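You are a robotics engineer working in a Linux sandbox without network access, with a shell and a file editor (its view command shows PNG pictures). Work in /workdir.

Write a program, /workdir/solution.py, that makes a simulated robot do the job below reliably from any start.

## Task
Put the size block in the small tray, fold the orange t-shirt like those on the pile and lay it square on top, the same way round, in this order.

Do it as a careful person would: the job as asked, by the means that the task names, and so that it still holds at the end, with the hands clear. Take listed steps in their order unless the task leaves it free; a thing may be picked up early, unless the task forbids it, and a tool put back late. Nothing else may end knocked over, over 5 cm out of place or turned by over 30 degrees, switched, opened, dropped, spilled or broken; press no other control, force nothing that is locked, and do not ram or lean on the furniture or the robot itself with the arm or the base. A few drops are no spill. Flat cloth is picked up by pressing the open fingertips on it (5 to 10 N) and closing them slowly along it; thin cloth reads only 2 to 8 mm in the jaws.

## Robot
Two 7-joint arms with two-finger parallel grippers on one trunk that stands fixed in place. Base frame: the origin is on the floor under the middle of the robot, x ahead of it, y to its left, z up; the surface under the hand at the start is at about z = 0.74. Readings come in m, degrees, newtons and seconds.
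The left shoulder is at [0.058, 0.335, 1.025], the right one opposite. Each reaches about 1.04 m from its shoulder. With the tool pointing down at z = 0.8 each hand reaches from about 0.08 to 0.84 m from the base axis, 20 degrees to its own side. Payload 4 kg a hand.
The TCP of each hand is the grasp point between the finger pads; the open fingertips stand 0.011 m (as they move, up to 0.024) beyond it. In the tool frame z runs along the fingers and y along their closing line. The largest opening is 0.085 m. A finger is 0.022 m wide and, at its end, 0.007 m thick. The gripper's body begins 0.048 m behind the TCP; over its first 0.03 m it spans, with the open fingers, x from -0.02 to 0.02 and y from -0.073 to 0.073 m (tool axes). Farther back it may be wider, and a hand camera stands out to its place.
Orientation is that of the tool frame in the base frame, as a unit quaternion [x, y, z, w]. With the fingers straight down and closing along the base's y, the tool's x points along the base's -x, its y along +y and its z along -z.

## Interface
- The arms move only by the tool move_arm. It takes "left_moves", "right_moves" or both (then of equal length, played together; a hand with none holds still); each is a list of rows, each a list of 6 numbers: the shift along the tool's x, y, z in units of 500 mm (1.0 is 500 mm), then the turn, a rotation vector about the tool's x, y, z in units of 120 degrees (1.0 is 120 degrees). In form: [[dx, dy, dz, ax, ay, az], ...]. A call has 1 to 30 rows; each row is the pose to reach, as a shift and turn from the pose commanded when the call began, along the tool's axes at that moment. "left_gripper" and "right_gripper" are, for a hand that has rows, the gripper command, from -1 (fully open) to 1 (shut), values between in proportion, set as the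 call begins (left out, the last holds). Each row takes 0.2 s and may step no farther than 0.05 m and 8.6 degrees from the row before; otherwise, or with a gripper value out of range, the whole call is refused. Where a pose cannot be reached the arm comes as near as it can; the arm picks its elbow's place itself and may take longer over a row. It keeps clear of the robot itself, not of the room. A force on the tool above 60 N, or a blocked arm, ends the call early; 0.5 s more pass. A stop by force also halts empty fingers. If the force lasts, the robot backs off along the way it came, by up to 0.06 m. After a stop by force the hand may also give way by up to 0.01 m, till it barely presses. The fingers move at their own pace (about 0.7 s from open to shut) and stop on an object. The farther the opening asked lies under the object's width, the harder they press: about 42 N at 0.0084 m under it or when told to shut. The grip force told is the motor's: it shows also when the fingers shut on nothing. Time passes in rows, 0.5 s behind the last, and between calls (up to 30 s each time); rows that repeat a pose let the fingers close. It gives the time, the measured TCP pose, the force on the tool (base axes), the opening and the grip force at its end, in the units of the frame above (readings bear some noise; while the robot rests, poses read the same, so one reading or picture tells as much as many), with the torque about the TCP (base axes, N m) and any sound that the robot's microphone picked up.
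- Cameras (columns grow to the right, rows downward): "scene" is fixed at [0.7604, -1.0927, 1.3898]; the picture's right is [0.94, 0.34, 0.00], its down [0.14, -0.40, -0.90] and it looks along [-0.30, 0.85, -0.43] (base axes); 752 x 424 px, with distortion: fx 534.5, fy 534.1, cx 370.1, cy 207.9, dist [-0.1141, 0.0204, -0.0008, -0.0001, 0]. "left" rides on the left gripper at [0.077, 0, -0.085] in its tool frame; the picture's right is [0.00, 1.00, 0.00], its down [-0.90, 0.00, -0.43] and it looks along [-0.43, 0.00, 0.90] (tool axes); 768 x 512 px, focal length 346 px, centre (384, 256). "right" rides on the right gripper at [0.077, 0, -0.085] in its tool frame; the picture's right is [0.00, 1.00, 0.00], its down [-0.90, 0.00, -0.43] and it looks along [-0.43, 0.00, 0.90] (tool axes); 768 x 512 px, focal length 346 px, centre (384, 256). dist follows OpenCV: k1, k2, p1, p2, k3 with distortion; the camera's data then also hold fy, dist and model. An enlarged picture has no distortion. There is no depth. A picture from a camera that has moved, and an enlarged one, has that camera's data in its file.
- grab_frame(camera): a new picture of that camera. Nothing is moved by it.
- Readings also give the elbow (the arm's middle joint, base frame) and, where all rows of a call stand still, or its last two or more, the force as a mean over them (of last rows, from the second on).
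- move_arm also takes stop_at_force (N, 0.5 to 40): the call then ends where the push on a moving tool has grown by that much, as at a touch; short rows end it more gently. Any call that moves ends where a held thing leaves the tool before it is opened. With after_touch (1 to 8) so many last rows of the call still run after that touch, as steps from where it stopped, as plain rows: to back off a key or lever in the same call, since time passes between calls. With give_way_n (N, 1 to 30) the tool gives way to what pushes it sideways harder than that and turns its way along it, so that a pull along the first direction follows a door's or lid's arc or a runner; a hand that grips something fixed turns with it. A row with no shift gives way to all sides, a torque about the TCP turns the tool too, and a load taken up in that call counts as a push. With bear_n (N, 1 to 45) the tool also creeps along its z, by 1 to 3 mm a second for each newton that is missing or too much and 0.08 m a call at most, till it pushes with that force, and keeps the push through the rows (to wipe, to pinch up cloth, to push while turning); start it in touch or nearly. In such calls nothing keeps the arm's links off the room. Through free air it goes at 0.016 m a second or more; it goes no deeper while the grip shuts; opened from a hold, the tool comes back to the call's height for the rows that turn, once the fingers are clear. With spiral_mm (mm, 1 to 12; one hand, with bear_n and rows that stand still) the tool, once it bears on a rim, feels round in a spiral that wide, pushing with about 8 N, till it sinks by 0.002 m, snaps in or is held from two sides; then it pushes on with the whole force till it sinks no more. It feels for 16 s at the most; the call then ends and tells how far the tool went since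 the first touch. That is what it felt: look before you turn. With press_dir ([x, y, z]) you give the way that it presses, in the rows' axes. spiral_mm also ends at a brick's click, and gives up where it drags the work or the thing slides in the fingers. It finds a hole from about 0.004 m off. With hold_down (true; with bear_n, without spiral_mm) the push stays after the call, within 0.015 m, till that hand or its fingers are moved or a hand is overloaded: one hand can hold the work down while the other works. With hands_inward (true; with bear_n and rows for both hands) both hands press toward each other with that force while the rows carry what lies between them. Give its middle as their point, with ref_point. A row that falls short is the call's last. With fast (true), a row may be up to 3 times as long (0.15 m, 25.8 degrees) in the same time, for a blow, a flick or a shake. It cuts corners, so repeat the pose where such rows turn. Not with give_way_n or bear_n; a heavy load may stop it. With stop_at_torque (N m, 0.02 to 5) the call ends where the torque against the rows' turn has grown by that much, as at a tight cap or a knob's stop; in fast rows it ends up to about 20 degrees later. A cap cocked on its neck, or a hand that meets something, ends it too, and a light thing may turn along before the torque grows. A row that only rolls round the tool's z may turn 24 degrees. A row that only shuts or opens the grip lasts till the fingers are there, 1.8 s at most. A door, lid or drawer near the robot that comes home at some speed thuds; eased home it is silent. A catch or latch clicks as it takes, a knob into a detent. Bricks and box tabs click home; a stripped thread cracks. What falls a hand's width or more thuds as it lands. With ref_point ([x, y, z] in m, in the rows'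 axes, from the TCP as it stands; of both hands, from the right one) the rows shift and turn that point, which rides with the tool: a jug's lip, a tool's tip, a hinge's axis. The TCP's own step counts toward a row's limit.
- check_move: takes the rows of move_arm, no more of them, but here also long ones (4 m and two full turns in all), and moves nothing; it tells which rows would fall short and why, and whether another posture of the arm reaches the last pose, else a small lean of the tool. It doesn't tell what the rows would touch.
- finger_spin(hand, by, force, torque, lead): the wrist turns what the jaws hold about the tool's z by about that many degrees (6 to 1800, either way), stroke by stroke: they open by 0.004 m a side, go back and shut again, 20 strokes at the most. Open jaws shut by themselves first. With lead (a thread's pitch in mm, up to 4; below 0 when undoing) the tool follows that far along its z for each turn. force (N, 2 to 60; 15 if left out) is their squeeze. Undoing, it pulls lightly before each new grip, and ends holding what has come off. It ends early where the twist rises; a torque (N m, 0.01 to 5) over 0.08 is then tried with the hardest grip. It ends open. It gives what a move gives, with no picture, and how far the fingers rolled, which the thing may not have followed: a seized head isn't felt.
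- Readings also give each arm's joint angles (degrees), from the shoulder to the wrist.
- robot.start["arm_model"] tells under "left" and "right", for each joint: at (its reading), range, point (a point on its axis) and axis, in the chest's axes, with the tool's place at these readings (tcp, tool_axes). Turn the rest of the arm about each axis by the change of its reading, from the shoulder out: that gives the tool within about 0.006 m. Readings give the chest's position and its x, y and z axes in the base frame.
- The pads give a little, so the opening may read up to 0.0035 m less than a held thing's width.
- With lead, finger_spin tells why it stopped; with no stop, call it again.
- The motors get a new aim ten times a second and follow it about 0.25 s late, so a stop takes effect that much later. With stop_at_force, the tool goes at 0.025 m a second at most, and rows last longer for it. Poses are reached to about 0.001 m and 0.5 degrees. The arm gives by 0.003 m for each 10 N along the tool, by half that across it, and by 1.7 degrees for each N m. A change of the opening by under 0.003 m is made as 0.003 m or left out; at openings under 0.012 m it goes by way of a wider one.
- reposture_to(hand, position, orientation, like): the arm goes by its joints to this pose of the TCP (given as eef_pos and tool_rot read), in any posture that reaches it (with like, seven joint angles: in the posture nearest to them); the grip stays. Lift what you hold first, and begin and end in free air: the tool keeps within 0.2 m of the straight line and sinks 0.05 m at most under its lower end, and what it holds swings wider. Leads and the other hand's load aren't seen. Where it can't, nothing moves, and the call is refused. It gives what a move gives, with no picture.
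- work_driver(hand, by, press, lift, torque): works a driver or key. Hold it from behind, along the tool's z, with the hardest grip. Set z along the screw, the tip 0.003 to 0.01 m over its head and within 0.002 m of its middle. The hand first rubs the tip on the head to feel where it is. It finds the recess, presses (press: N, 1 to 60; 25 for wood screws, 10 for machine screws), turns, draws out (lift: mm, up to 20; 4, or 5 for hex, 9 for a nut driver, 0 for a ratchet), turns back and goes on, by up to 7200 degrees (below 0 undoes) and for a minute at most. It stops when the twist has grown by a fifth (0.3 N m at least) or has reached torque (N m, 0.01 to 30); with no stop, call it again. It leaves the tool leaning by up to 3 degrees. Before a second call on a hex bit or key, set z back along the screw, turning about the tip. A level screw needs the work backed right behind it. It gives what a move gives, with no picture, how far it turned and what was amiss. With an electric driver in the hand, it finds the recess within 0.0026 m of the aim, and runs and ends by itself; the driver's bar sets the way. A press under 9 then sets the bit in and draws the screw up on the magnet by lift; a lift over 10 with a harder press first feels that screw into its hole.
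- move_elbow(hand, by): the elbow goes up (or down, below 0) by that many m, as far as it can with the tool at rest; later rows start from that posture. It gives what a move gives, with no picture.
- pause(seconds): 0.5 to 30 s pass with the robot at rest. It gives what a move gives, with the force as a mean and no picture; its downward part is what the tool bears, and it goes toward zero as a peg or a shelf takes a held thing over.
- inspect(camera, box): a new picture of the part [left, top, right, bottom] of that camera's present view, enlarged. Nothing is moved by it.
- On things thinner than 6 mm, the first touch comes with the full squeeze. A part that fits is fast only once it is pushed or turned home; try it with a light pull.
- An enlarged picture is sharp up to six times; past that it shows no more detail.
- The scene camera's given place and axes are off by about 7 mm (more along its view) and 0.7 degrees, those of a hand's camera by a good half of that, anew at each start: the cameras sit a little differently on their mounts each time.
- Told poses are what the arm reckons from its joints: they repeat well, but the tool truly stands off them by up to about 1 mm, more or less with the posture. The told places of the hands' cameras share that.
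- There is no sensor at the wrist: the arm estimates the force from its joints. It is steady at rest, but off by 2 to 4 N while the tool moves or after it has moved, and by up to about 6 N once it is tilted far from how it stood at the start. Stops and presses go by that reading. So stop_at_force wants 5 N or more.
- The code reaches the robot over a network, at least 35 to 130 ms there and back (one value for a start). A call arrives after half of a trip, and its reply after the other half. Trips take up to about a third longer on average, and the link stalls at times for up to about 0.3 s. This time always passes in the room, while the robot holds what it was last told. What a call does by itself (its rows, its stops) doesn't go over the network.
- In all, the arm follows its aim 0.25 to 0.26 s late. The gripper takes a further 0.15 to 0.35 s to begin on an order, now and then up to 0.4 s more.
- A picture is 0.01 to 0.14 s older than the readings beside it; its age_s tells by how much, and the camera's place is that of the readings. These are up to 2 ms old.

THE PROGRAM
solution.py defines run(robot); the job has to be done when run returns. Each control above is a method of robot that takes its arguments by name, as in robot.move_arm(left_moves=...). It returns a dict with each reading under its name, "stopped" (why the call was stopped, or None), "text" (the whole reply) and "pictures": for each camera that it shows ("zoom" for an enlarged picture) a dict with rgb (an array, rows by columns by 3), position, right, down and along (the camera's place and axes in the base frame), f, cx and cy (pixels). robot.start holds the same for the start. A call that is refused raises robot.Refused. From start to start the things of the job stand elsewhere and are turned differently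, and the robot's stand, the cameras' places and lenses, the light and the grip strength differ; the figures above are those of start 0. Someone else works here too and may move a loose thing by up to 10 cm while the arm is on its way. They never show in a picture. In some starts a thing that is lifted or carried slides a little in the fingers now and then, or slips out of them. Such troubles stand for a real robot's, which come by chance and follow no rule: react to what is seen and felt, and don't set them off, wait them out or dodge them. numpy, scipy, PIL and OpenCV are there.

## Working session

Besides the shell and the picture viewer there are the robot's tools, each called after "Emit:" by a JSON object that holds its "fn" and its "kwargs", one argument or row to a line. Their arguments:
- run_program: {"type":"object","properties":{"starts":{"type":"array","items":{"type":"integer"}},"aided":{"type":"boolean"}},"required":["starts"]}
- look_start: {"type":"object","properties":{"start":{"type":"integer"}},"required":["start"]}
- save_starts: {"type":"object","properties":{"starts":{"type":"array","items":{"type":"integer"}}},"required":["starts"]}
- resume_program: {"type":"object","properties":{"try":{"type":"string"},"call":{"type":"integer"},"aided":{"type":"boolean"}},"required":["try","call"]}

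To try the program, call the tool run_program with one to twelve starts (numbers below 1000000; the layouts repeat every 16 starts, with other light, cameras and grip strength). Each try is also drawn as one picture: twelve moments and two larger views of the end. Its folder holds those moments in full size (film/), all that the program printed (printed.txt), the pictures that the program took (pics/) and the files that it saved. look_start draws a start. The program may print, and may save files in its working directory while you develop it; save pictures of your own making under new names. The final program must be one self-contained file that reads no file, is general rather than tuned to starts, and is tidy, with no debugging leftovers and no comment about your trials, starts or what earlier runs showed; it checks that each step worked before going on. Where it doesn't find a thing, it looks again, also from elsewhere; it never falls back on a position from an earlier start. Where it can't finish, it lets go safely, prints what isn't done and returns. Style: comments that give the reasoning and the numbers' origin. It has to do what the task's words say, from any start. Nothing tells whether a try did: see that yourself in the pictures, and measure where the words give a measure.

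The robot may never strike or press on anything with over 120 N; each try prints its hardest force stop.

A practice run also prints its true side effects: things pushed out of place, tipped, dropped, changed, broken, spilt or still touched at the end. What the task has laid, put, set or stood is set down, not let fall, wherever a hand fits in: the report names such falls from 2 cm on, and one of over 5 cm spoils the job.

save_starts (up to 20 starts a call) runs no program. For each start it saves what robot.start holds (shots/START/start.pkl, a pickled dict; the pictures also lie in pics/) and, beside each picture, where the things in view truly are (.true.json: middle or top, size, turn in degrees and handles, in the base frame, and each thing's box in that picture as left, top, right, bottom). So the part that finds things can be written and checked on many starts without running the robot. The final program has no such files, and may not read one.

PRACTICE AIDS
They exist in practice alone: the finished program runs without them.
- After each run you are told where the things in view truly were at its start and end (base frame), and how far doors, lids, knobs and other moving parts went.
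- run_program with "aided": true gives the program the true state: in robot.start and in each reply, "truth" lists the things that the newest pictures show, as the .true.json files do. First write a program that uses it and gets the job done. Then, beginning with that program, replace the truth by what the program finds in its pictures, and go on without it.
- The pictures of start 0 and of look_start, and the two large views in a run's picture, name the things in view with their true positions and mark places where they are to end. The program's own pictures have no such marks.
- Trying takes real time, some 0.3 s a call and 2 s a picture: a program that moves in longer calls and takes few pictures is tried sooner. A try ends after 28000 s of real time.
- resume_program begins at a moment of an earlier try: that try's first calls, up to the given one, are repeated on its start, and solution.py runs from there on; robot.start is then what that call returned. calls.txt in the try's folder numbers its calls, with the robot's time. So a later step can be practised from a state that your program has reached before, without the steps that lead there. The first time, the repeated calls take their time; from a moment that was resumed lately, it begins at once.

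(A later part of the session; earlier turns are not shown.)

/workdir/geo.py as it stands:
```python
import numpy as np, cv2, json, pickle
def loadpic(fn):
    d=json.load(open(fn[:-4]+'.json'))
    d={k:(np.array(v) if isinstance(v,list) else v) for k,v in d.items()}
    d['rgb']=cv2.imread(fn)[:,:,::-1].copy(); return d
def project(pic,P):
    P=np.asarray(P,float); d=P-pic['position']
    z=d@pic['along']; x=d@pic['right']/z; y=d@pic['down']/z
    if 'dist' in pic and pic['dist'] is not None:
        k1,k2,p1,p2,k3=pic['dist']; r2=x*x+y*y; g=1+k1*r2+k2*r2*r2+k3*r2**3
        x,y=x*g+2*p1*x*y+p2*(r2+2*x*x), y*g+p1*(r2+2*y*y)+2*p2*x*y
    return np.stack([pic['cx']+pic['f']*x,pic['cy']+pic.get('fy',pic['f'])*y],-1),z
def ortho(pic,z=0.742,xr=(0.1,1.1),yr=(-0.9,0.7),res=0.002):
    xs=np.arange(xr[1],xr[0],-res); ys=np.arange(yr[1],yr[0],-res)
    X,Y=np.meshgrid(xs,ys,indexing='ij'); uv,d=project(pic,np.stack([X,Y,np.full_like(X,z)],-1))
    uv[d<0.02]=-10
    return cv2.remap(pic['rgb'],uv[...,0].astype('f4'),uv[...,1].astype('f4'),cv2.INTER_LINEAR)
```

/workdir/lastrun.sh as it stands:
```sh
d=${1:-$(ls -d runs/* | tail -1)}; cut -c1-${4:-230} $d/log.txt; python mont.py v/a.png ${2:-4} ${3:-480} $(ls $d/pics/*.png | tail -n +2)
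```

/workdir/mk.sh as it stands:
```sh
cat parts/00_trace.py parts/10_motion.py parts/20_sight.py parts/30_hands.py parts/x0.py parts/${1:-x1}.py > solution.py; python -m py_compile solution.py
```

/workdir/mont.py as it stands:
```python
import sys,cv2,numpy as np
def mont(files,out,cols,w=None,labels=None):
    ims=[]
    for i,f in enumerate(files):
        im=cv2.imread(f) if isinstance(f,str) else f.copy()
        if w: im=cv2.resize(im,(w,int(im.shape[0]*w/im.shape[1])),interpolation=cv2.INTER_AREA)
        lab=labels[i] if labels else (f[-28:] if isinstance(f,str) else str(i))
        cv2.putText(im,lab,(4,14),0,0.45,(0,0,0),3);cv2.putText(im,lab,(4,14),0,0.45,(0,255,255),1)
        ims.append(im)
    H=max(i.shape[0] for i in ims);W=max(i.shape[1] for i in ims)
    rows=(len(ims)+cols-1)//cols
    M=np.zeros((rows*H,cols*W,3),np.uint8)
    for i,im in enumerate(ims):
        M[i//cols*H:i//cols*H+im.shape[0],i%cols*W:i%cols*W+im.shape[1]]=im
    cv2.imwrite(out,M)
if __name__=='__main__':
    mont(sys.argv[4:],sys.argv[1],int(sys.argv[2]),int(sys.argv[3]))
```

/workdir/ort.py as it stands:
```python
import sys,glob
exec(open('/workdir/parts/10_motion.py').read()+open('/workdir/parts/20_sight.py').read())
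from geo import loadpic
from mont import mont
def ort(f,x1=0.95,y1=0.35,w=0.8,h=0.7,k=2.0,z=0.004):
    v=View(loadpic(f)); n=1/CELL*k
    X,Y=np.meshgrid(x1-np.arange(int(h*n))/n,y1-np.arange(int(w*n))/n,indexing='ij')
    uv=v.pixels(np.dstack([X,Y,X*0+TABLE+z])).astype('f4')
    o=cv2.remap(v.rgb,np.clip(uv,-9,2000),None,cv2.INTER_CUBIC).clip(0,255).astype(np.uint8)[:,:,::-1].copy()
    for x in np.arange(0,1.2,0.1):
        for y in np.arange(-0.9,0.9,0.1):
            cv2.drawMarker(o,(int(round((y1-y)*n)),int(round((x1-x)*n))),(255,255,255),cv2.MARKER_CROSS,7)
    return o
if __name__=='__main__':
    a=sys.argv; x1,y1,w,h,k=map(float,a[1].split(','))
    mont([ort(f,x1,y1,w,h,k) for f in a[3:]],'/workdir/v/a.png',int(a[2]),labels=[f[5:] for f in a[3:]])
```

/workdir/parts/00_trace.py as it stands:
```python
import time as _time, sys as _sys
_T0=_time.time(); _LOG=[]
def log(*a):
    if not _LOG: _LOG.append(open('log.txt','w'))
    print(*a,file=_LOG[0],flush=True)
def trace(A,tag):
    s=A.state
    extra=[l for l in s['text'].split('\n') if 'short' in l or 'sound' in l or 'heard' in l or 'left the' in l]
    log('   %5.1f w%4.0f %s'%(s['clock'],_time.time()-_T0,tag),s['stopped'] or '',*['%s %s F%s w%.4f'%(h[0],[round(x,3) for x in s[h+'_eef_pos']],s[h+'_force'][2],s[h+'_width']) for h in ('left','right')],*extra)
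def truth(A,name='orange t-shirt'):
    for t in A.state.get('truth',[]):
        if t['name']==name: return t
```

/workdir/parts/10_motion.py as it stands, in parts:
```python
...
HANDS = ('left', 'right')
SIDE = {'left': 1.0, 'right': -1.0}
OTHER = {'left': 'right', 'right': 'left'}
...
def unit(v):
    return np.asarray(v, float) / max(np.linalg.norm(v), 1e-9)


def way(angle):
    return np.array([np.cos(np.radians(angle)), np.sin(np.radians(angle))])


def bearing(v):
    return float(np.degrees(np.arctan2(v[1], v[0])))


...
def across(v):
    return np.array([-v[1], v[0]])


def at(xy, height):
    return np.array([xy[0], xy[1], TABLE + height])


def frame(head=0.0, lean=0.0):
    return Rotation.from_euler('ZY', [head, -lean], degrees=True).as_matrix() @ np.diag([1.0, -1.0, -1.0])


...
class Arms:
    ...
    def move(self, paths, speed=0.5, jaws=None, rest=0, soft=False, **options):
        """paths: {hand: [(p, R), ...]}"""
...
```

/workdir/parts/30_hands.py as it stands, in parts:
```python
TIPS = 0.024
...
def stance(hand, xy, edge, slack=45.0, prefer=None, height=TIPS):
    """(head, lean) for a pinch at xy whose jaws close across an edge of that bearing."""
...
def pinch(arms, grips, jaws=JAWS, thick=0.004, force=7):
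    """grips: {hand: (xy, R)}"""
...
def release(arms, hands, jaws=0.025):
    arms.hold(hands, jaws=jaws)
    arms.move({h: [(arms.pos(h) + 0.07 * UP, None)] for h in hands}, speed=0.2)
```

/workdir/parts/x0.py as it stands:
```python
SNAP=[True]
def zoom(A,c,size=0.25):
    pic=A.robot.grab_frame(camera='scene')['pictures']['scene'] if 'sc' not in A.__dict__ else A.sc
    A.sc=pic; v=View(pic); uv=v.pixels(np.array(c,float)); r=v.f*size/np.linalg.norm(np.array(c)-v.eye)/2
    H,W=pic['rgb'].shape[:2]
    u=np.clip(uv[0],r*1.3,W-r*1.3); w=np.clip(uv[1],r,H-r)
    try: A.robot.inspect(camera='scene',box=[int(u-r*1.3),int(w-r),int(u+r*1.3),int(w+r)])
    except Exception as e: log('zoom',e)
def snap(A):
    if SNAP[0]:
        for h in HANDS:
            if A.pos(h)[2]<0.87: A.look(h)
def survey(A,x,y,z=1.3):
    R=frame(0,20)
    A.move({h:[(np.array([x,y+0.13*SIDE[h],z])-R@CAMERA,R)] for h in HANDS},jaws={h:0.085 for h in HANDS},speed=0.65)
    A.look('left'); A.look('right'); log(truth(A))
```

View /workdir/v/a.png

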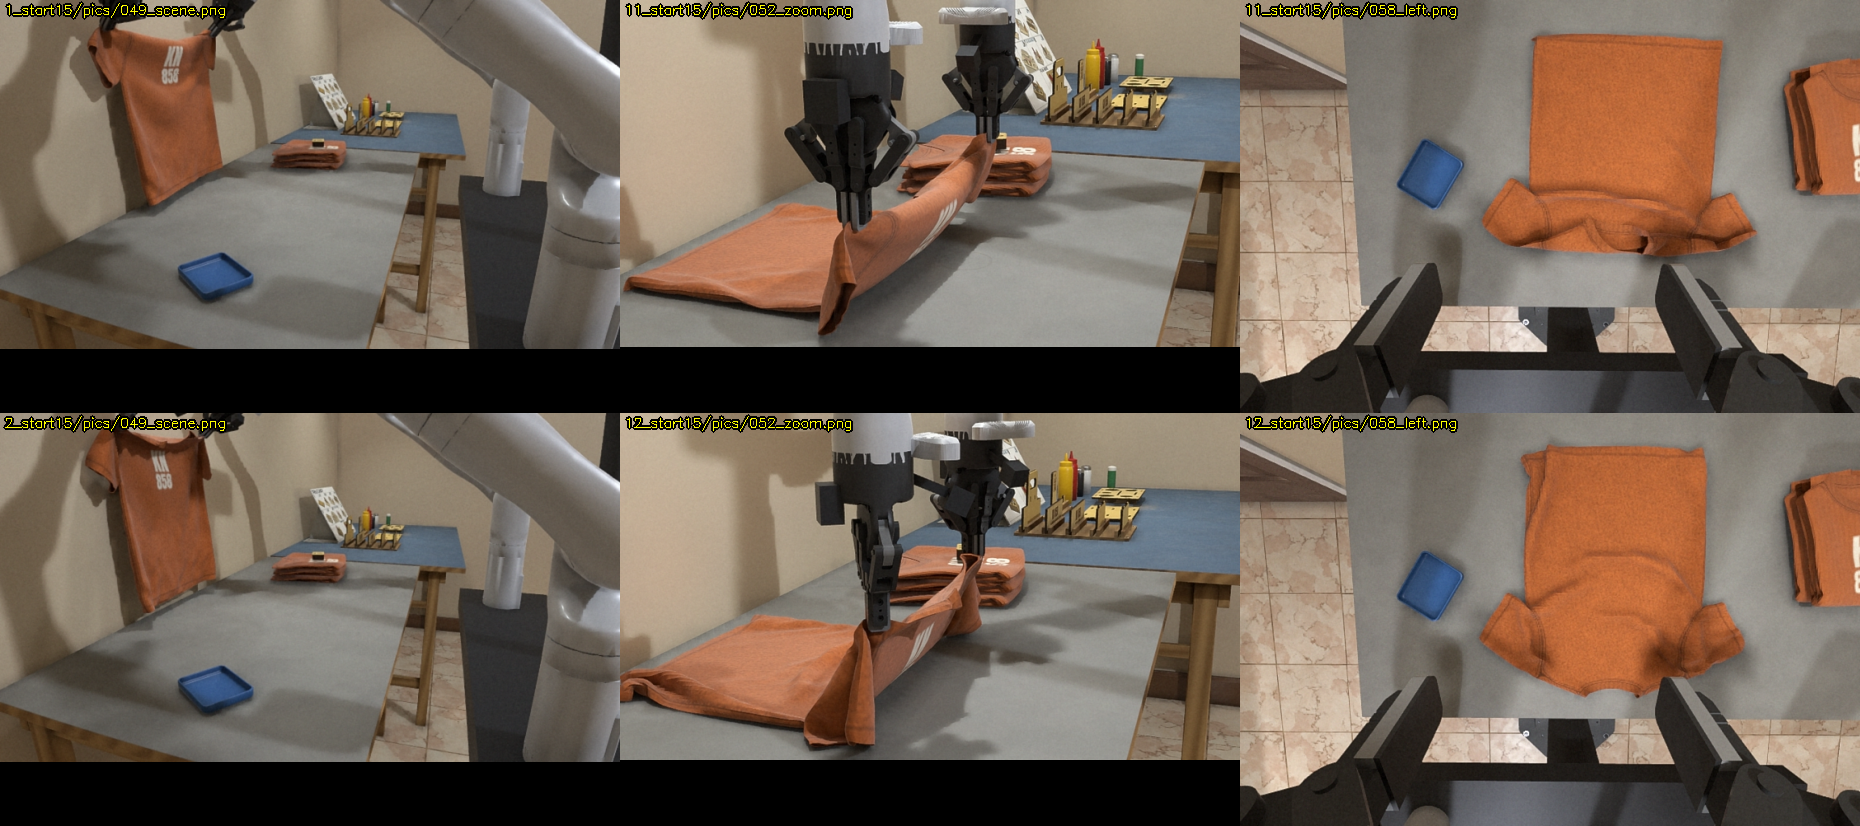

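```bash
cd /workdir; python ort.py 0.9,0.3,0.7,0.6,2.4 2 $(ls runs/012_start15/pics/*.png | tail -2); tail -2 runs/012_start15/calls.txt
```

```text
43 86.2 s grab_frame
44 86.3 s grab_frame
```

View /workdir/v/a.png

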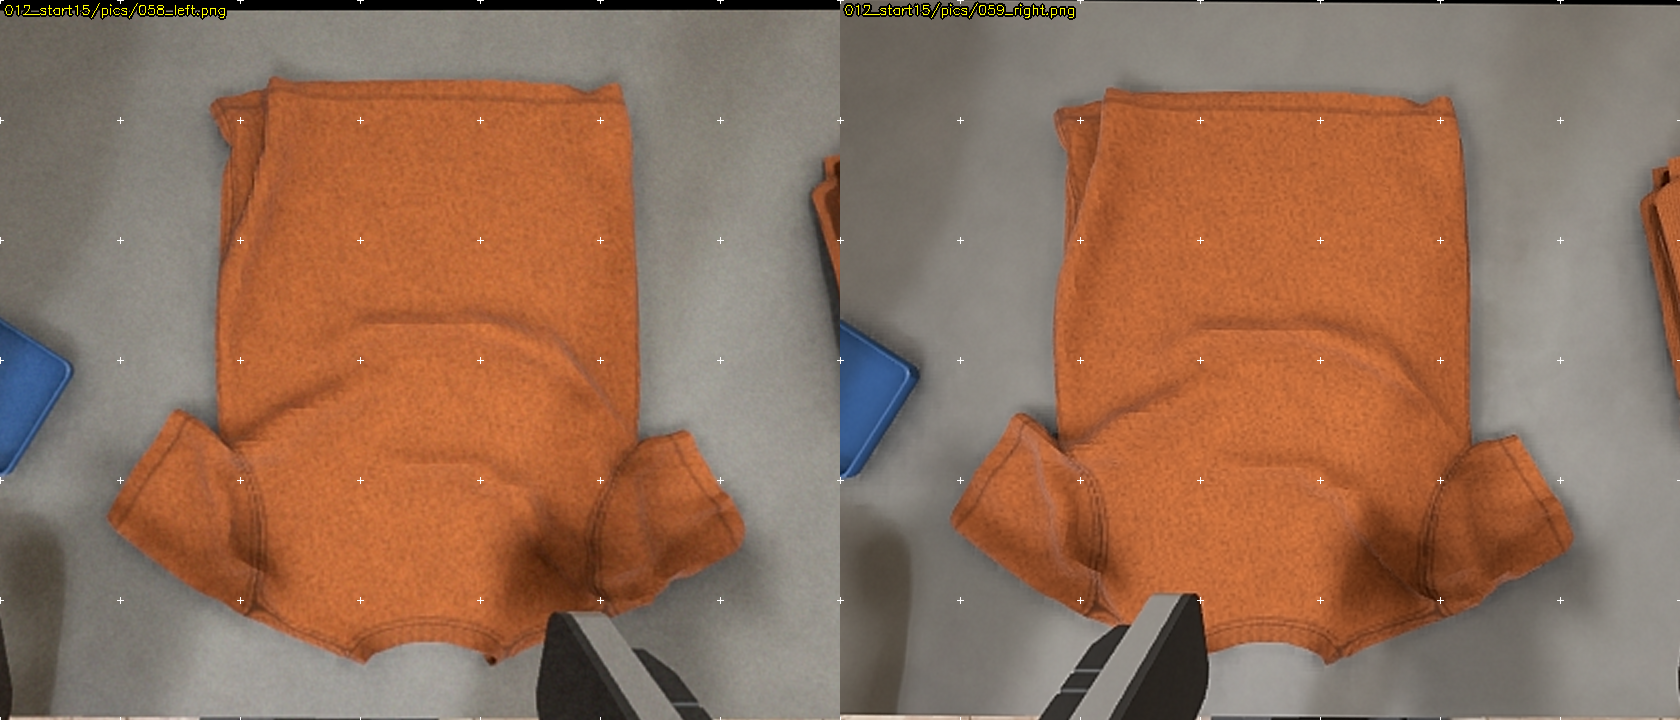

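```bash
cd /workdir; cat > parts/x1.py <<'E'
def side_fold(A,o,ev,s,tip,hem,half=0.11):
    eu=s*across(ev)*np.sign(across(ev)[1])
    own='left' if s>0 else 'right'; far=OTHER[own]
    t=unit(tip-(o+0.15*eu+0.05*ev)); n=across(t)*np.sign(across(t)@ev)
    pts={far:tip-0.022*t+0.008*n, own:hem-0.02*ev-0.008*eu}
    b0=bearing(t); b1=bearing(t-2*(t@eu)*eu)
    hd,ln=stance(own,pts[own],bearing(ev))
    grips={far:(pts[far],frame(b0,35)),own:(pts[own],frame(hd,ln))}
    log(grips)
    pinch(A,grips)
    paths={h:[] for h in HANDS}
    for a in (25,55,90,125,155,180):
        for h in HANDS:
            r=(pts[h]-o)@eu-half; base=pts[h]-r*eu
            xy=base+r*np.cos(np.radians(a))*eu; z=TIPS+0.9*r*np.sin(np.radians(a))+0.012*a/180
            paths[h].append((at(xy,z),frame(b0+(b1-b0)*a/180,35-20*a/180) if h==far else frame(hd,ln)))
    A.move({h:paths[h][:3] for h in HANDS},speed=0.2); zoom(A,at(o+0.25*ev,0.05),0.45)
    A.move({h:paths[h][3:] for h in HANDS},speed=0.2); snap(A)
    release(A,HANDS)
def run(robot):
    A=Arms(robot)
    o=np.array([0.348,-0.055]); ev=np.array([1.0,0.0])
    SNAP[0]=False
    side_fold(A,o,ev,1,np.array([0.467,0.209]),np.array([0.815,0.1225]))
    survey(A,0.56,-0.055,1.25)
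    SNAP[0]=True
    side_fold(A,o,ev,-1,np.array([0.448,-0.315]),np.array([0.823,-0.217]))
    survey(A,0.56,-0.055,1.25)
E
sh mk.sh
```

```text
(no output)
```

Emit:
{"fn": "resume_program", "kwargs": {
  "try": "012_start15",
  "call": 44
}}

```text
start 15: the program ran to its end; ended at 120 s after 29 calls; force stops 0; side effects: none; picture: runs/013_start15/film.png
truly, at the start (base frame, m): size block middle [0.629, -0.484, 0.811], turned -74.0 degrees; tee dish top [0.568, 0.302, 0.744], turned -32.0 degrees; orange t-shirt middle [0.584, -0.053, 0.773], its own corners (two of the hem, then the upper outer ends) [[0.544, -0.085, 0.775], [0.543, -0.06, 0.741], [0.606, -0.018, 0.741], [0.563, -0.171, 0.751]], the middle of its top edge [0.64, -0.082, 0.742], 18% lying open; small tray middle [0.568, 0.302, 0.748], turned -32.0 degrees; folded orange t-shirt middle [0.654, -0.477, 0.792], turned -82.0 degrees; folded orange t-shirt middle [0.66, -0.477, 0.771], turned -81.0 degrees; folded orange t-shirt middle [0.665, -0.471, 0.75], turned -83.0 degrees
truly, at the end (base frame, m): size block middle [0.629, -0.484, 0.811], turned -74.0 degrees; tee dish top [0.568, 0.302, 0.744], turned -32.0 degrees; orange t-shirt middle [0.564, -0.056, 0.748], its own corners (two of the hem, then the upper outer ends) [[0.812, -0.048, 0.753], [0.81, -0.113, 0.753], [0.455, -0.026, 0.771], [0.468, -0.092, 0.755]], the middle of its top edge [0.365, -0.047, 0.742], 49% lying open
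```

```bash
cd /workdir; sh lastrun.sh "" 4 480 330
```

```text
{'right': (array([0.46245234, 0.18603658]), array([[ 0.42415912,  0.85550008,  0.29699942],
       [ 0.70078464, -0.51780268,  0.49069469],
       [ 0.57357644,  0.        , -0.81915204]])), 'left': (array([0.795 , 0.1145]), array([[ 0.96592583,  0.        ,  0.25881905],
       [ 0.        , -1.        ,  0.        ],
       [ 0.25881905,  0.        , -0.96592583]]))}
    88.8 w 149 move 6 rows  l [0.795, 0.115, 0.77] F0.0 w0.0399 r [0.46, 0.186, 0.772] F0.4 w0.0403
    90.4 w 157 hold None  l [0.796, 0.114, 0.766] F6.3 w0.0403 r [0.461, 0.189, 0.766] F6.0 w0.0407
    91.8 w 166 hold 0.0  l [0.796, 0.113, 0.768] F7.5 w0.0030 r [0.463, 0.189, 0.768] F6.6 w0.0027
    94.5 w 187 move 10 rows  l [0.793, 0.056, 0.816] F0.4 w0.0027 r [0.461, 0.055, 0.883] F-1.0 w0.0027
    97.5 w 211 move 10 rows  l [0.795, -0.004, 0.776] F1.8 w0.0027 r [0.463, -0.076, 0.776] F0.7 w0.0027
    98.9 w 218 hold 0.025  l [0.795, -0.004, 0.776] F1.3 w0.0247 r [0.463, -0.076, 0.776] F0.2 w0.0247
    99.9 w 221 move 2 rows  l [0.796, -0.004, 0.846] F2.0 w0.0251 r [0.462, -0.076, 0.846] F-1.5 w0.0247
   102.8 w 227 move 4 rows  l [0.517, 0.074, 1.143] F1.7 w0.0851 r [0.517, -0.184, 1.143] F-0.2 w0.0851
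None
{'left': (array([ 0.44617927, -0.29166151]), array([[ 0.33896753, -0.91036648,  0.23734762],
       [-0.74572856, -0.41380294, -0.52216476],
       [ 0.57357644,  0.        , -0.81915204]])), 'right': (array([ 0.803, -0.209]), array([[ 0.98480775,  0.        ,  0.17364818],
       [ 0.        , -1.        ,  0.        ],
       [ 0.17364818,  0.        , -0.98480775]]))}
   105.1 w 231 move 6 rows  l [0.447, -0.293, 0.776] F4.1 w0.0395 r [0.805, -0.207, 0.779] F4.3 w0.0403
   106.7 w 237 hold None  l [0.447, -0.294, 0.767] F5.9 w0.0399 r [0.802, -0.208, 0.765] F5.1 w0.0403
   108.2 w 247 hold 0.0  l [0.449, -0.294, 0.768] F7.0 w0.0023 r [0.801, -0.207, 0.767] F6.0 w0.0019
   111.2 w 264 move 11 rows  l [0.444, -0.165, 0.88] F1.4 w0.0023 r [0.802, -0.167, 0.804] F0.6 w0.0019
   114.2 w 281 move 11 rows  l [0.447, -0.039, 0.777] F3.9 w0.0023 r [0.802, -0.121, 0.776] F0.7 w0.0019
   115.7 w 292 hold 0.025  l [0.447, -0.038, 0.776] F0.9 w0.0255 r [0.802, -0.121, 0.776] F0.4 w0.0251
   116.8 w 297 move 2 rows  l [0.447, -0.039, 0.847] F1.4 w0.0255 r [0.802, -0.121, 0.846] F-0.6 w0.0251
   119.7 w 300 move 4 rows  l [0.516, 0.075, 1.144] F1.3 w0.0851 r [0.518, -0.184, 1.144] F-0.2 w0.0851
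None
```

View /workdir/v/a.png

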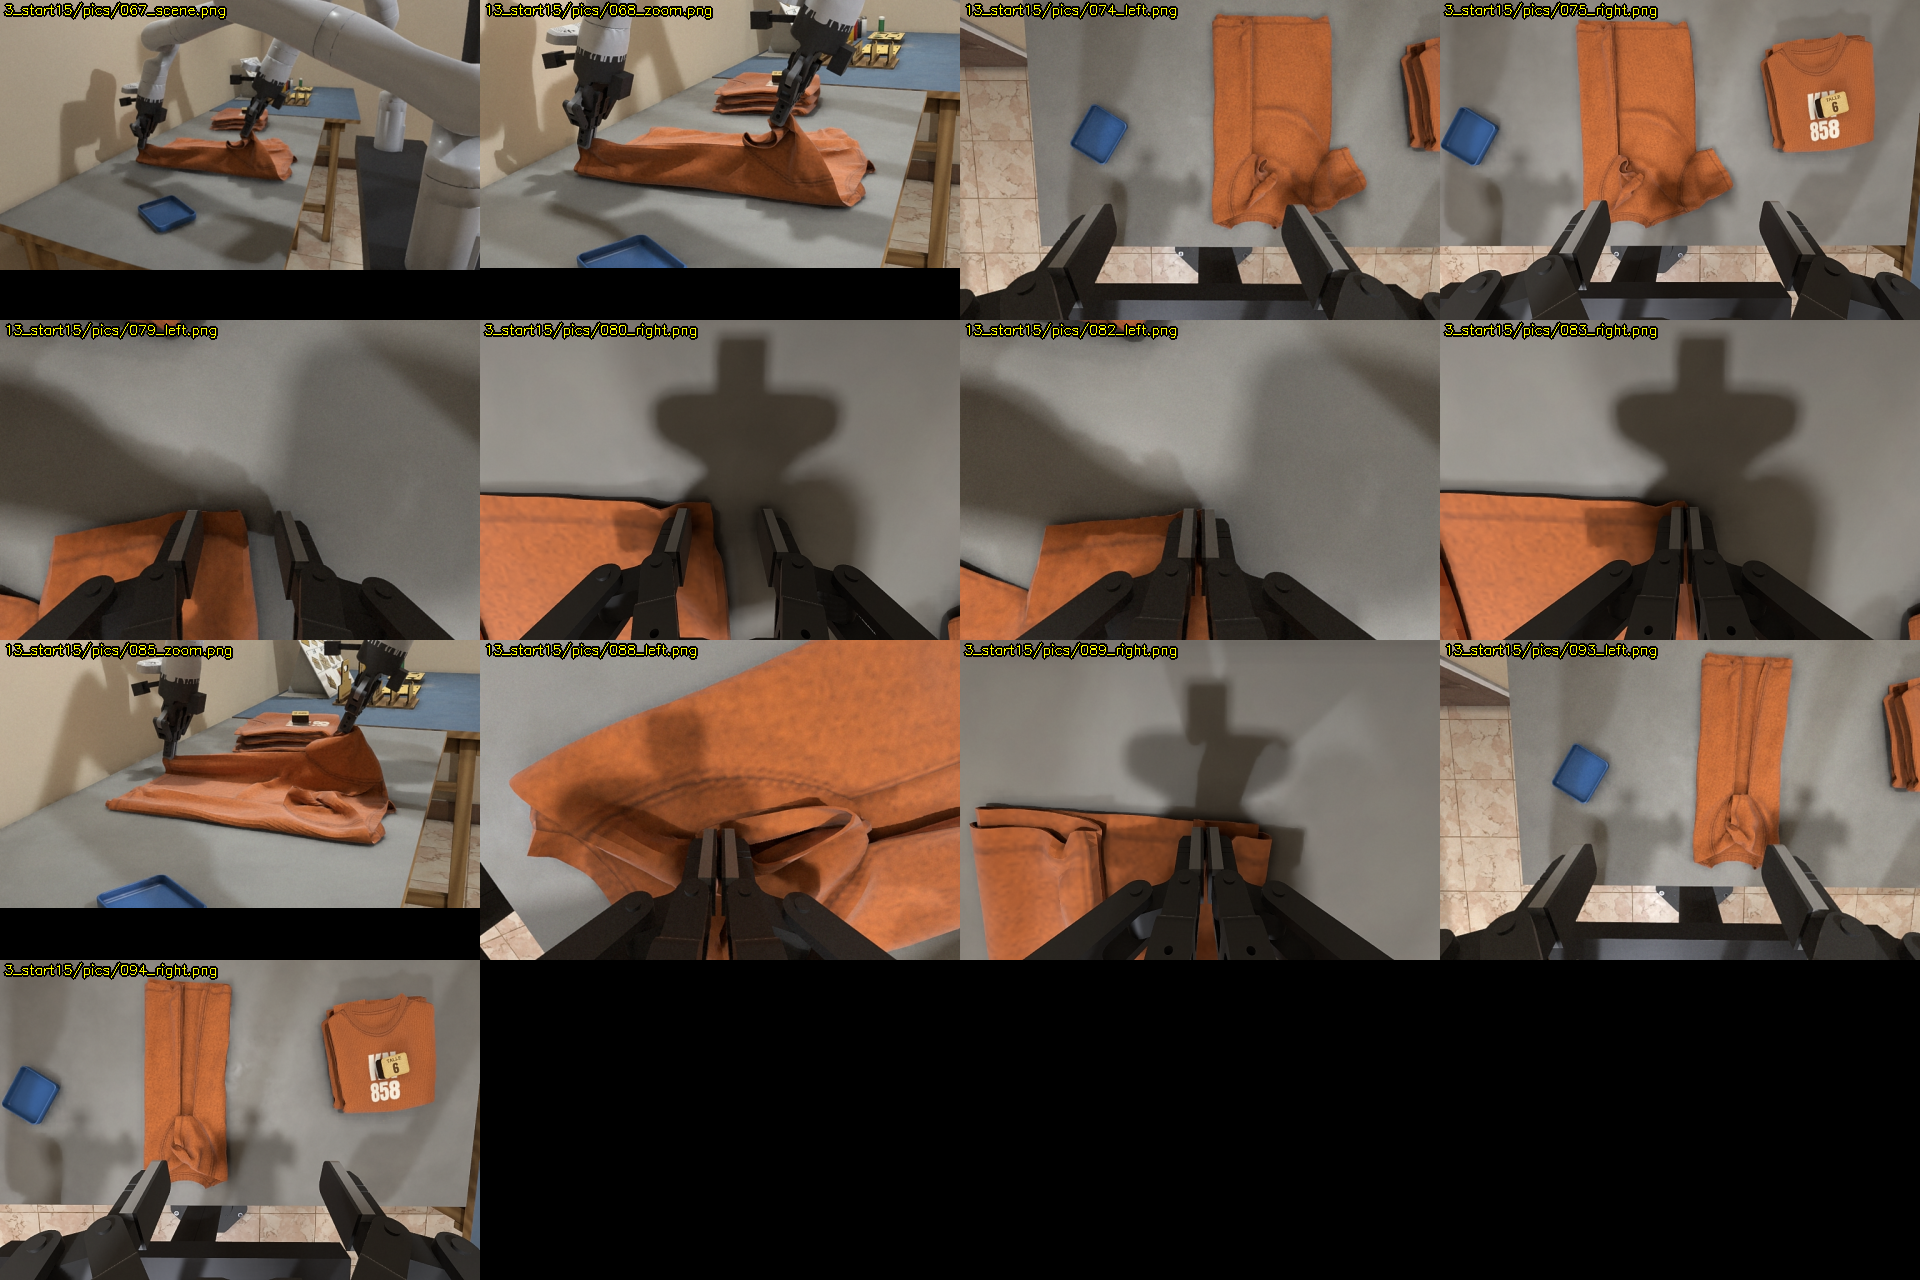

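```bash
cd /workdir; python ort.py 0.88,0.15,0.42,0.58,2.4 3 runs/013_start15/pics/{074_left,093_left,094_right}.png; tail -1 runs/013_start15/calls.txt
```

```text
73 119.9 s grab_frame
```

View /workdir/v/a.png

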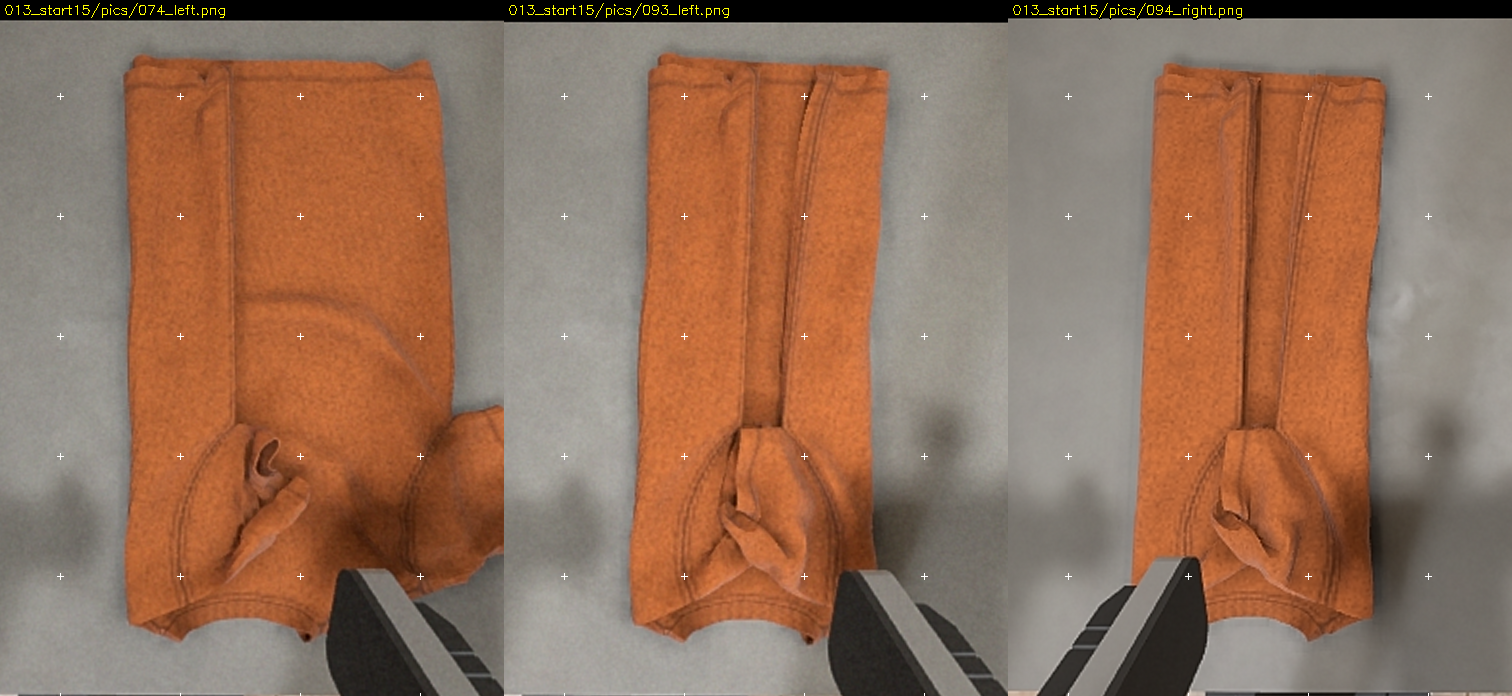

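```bash
cd /workdir; cat > parts/x1.py <<'E'
def run(robot):
    A=Arms(robot)
    pts={'left':np.array([0.372,0.025]),'right':np.array([0.374,-0.137])}
    SNAP[0]=True
    pinch(A,{h:(pts[h],frame(-90*SIDE[h],20)) for h in HANDS},thick=0.008)
    xf=(0.346+0.822)/2-0.004
    paths={h:[] for h in HANDS}
    for a in (20,45,70,90,110,135,160,180):
        for h in HANDS:
            r=xf-pts[h][0]
            xy=np.array([xf-r*np.cos(np.radians(a)),pts[h][1]-0.012*a/180]); z=TIPS+0.7*r*np.sin(np.radians(a))+0.018*a/180
            paths[h].append((at(xy,z),frame(-90*SIDE[h],20)))
    A.move({h:paths[h][:5] for h in HANDS},speed=0.2); zoom(A,at((0.62,-0.055),0.05),0.4)
    A.move({h:paths[h][5:] for h in HANDS},speed=0.2); zoom(A,at((0.7,-0.055),0.05),0.3); snap(A)
    release(A,HANDS)
    survey(A,0.62,-0.15,1.25)
    zoom(A,at((0.7,-0.055),0.03),0.25)
E
sh mk.sh
```

```text
(no output)
```

Emit:
{"fn": "resume_program", "kwargs": {
  "try": "013_start15",
  "call": 73,
  "aided": true
}}

```text
start 15: the program ran to its end; ended at 138 s after 20 calls; force stops 0; side effects: none; picture: runs/014_start15/film.png
truly, at the start (base frame, m): size block middle [0.629, -0.484, 0.811], turned -74.0 degrees; tee dish top [0.568, 0.302, 0.744], turned -32.0 degrees; orange t-shirt middle [0.584, -0.053, 0.773], its own corners (two of the hem, then the upper outer ends) [[0.544, -0.085, 0.775], [0.543, -0.06, 0.741], [0.606, -0.018, 0.741], [0.563, -0.171, 0.751]], the middle of its top edge [0.64, -0.082, 0.742], 18% lying open; small tray middle [0.568, 0.302, 0.748], turned -32.0 degrees; folded orange t-shirt middle [0.654, -0.477, 0.792], turned -82.0 degrees; folded orange t-shirt middle [0.66, -0.477, 0.771], turned -81.0 degrees; folded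 orange t-shirt middle [0.665, -0.471, 0.75], turned -83.0 degrees
truly, at the end (base frame, m): size block middle [0.629, -0.484, 0.811], turned -74.0 degrees; tee dish top [0.568, 0.302, 0.744], turned -32.0 degrees; orange t-shirt middle [0.707, -0.063, 0.754], its own corners (two of the hem, then the upper outer ends) [[0.798, -0.05, 0.75], [0.793, -0.106, 0.75], [0.719, -0.167, 0.741], [0.725, -0.09, 0.756]], the middle of its top edge [0.815, -0.06, 0.753], 24% lying open; folded orange t-shirt middle [0.654, -0.477, 0.792], turned -82.0 degrees; folded orange t-shirt middle [0.66, -0.477, 0.771], turned -81.0 degrees; folded orange t-shirt middle [0.665, -0.471, 0.75], turned -83.0 degrees
```

```bash
cd /workdir; sh lastrun.sh "" 4 480 500
```

```text
   122.2 w 148 move 6 rows  l [0.372, 0.025, 0.774] F0.4 w0.0403 r [0.373, -0.137, 0.775] F0.4 w0.0403
   123.8 w 158 hold None  l [0.372, 0.025, 0.768] F5.4 w0.0407 r [0.374, -0.138, 0.768] F5.0 w0.0403
   126.8 w 189 hold 0.0  l [0.373, 0.024, 0.77] F6.9 w0.0042 r [0.374, -0.137, 0.77] F7.1 w0.0046
   130.1 w 226 move 9 rows  l [0.65, 0.019, 0.909] F0.3 w0.0034 r [0.65, -0.146, 0.907] F0.6 w0.0042
   132.1 w 251 move 6 rows  l [0.788, 0.012, 0.784] F2.5 w0.0034 r [0.787, -0.15, 0.785] F2.4 w0.0042
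   133.6 w 272 hold 0.025  l [0.788, 0.013, 0.781] F1.8 w0.0247 r [0.786, -0.15, 0.782] F1.7 w0.0251
   135.3 w 285 move 2 rows  l [0.787, 0.013, 0.851] F1.1 w0.0247 r [0.785, -0.149, 0.852] F1.2 w0.0251
   137.8 w 288 move 5 rows  l [0.576, -0.021, 1.145] F2.1 w0.0851 r [0.576, -0.28, 1.145] F-0.7 w0.0851
{'name': 'orange t-shirt', 'centre': [0.707, -0.063, 0.754], 'corners': [[0.599, -0.145, 0.768], [0.822, -0.15, 0.764], [0.826, 0.021, 0.752], [0.602, 0.041, 0.758]], 'top_z': 0.78, 'own_corners': [[0.798, -0.05, 0.75], [0.793, -0.106, 0.75], [0.719, -0.167, 0.741], [0.725, -0.09, 0.756]], 'lies_open': 0.24, 'neck': [0.815, -0.06, 0.753]}
```

View /workdir/v/a.png

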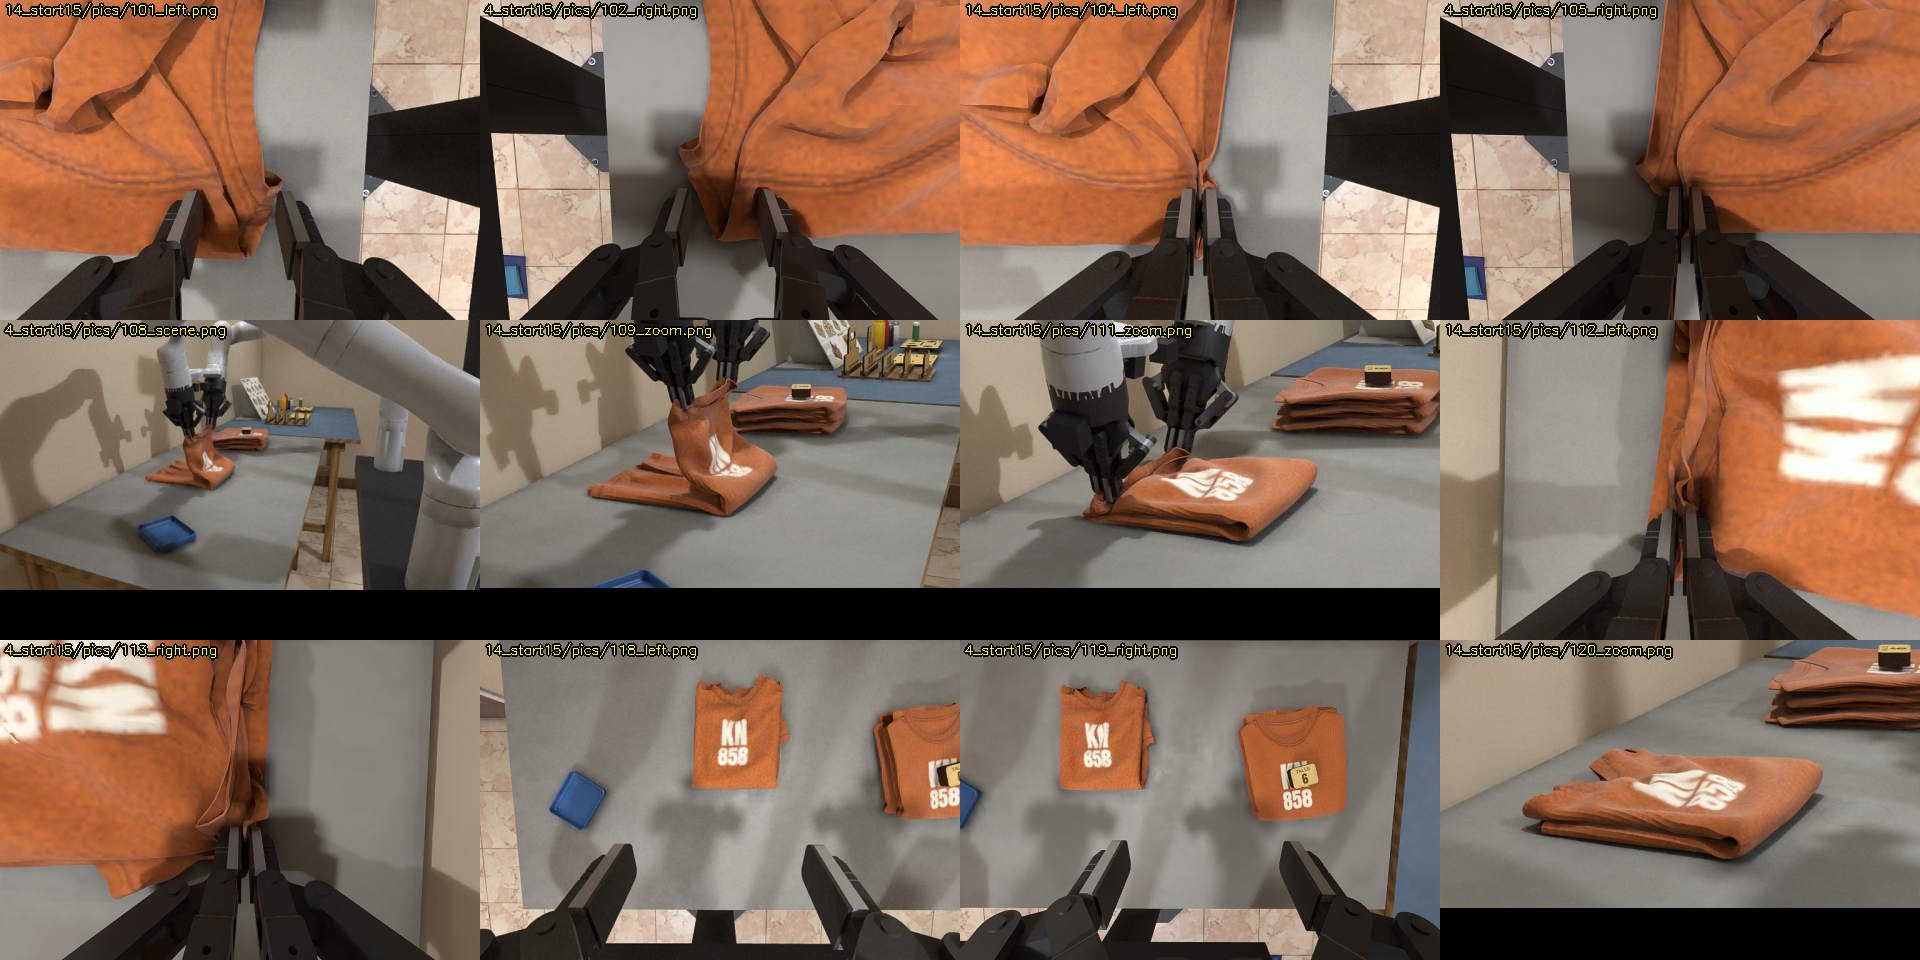

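```bash
cd /workdir; cat > parts/x1.py <<'E'
def run(robot):
    A=Arms(robot)
    cor={'left':np.array([0.819,0.028]),'right':np.array([0.815,-0.166])}
    pts={h:cor[h]-0.018*way(45*SIDE[h]) for h in HANDS}
    SNAP[0]=True
    g={}
    for h in HANDS:
        hd,ln=stance(h,pts[h],-45*SIDE[h],slack=0); g[h]=(hd,max(ln,20)); log(g)
    pinch(A,{h:(pts[h],frame(*g[h])) for h in HANDS},thick=0.008,jaws=0.05)
    xf=(0.358+0.817)/2
    paths={h:[] for h in HANDS}
    for a in (20,45,70,90,110,135,160,180):
        for h in HANDS:
            r=pts[h][0]-xf
            xy=np.array([xf+r*np.cos(np.radians(a)),pts[h][1]+0.012*a/180]); z=TIPS+0.75*r*np.sin(np.radians(a))+0.018*a/180
            paths[h].append((at(xy,z),frame(g[h][0]-90*SIDE[h]*a/180,g[h][1]+(20-g[h][1])*a/180)))
    SNAP[0]=False
    A.move({h:paths[h][:5] for h in HANDS},speed=0.2); zoom(A,at((0.55,-0.055),0.05),0.4)
    A.move({h:paths[h][5:] for h in HANDS},speed=0.2); zoom(A,at((0.47,-0.055),0.05),0.3)
    release(A,HANDS)
    survey(A,0.58,-0.2,1.25)
    zoom(A,at((0.47,-0.055),0.03),0.25)
E
sh mk.sh
```

```text
(no output)
```

Emit:
{"fn": "resume_program", "kwargs": {
  "try": "013_start15",
  "call": 73,
  "aided": true
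}}

```text
start 15: the program ran to its end; ended at 139 s after 18 calls; force stops 0; side effects: none; picture: runs/015_start15/film.png
truly, at the start (base frame, m): size block middle [0.629, -0.484, 0.811], turned -74.0 degrees; tee dish top [0.568, 0.302, 0.744], turned -32.0 degrees; orange t-shirt middle [0.584, -0.053, 0.773], its own corners (two of the hem, then the upper outer ends) [[0.544, -0.085, 0.775], [0.543, -0.06, 0.741], [0.606, -0.018, 0.741], [0.563, -0.171, 0.751]], the middle of its top edge [0.64, -0.082, 0.742], 18% lying open; small tray middle [0.568, 0.302, 0.748], turned -32.0 degrees; folded orange t-shirt middle [0.654, -0.477, 0.792], turned -82.0 degrees; folded orange t-shirt middle [0.66, -0.477, 0.771], turned -81.0 degrees; folded orange t-shirt middle [0.665, -0.471, 0.75], turned -83.0 degrees
truly, at the end (base frame, m): size block middle [0.629, -0.484, 0.811], turned -74.0 degrees; tee dish top [0.568, 0.302, 0.744], turned -32.0 degrees; orange t-shirt middle [0.469, -0.052, 0.754], its own corners (two of the hem, then the upper outer ends) [[0.337, -0.005, 0.742], [0.336, -0.123, 0.742], [0.463, -0.027, 0.77], [0.478, -0.093, 0.754]], the middle of its top edge [0.378, -0.048, 0.742], 27% lying open; folded orange t-shirt middle [0.654, -0.477, 0.792], turned -82.0 degrees; folded orange t-shirt middle [0.66, -0.477, 0.771], turned -81.0 degrees; folded orange t-shirt middle [0.665, -0.471, 0.75], turned -83.0 degrees
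```

```bash
cd /workdir; sh lastrun.sh "" 4 480 200; tail -1 runs/015*/calls.txt
```

```text
{'left': (np.float64(-45.0), 25)}
{'left': (np.float64(-45.0), 25), 'right': (np.float64(45.0), 20)}
   122.7 w  10 move 5 rows  l [0.806, 0.015, 0.775] F1.3 w0.0505 r [0.802, -0.156, 0.778] F-0.7 w0.0505
   124.2 w  20 hold None  l [0.807, 0.014, 0.768] F3.7 w0.0505 r [0.802, -0.155, 0.766] F4.9 w0.0509
   126.8 w  45 hold 0.0  l [0.806, 0.011, 0.77] F6.8 w0.0042 r [0.802, -0.153, 0.769] F5.7 w0.0027
   129.6 w  73 move 10 rows  l [0.513, 0.022, 0.924] F1.4 w0.0034 r [0.514, -0.148, 0.923] F1.5 w0.0027
   132.3 w  99 move 6 rows  l [0.369, 0.028, 0.782] F-0.8 w0.0034 r [0.372, -0.14, 0.779] F1.9 w0.0027
   133.6 w 110 hold 0.025  l [0.369, 0.028, 0.782] F-0.7 w0.0243 r [0.372, -0.14, 0.78] F1.9 w0.0247
   134.7 w 118 move 2 rows  l [0.369, 0.028, 0.852] F0.2 w0.0243 r [0.372, -0.14, 0.85] F1.2 w0.0247
   138.4 w 121 move 7 rows  l [0.536, -0.07, 1.143] F2.1 w0.0851 r [0.537, -0.331, 1.143] F-0.3 w0.0851
{'name': 'orange t-shirt', 'centre': [0.469, -0.052, 0.754], 'corners': [[0.335, 0.047, 0.751], [0.34, -0.143, 0.749], [0.572, -0.145, 0.764], [0.566, 0.042, 0.774]], 'top_z': 0.781, 'own_corners': [[
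91 138.7 s inspect
```

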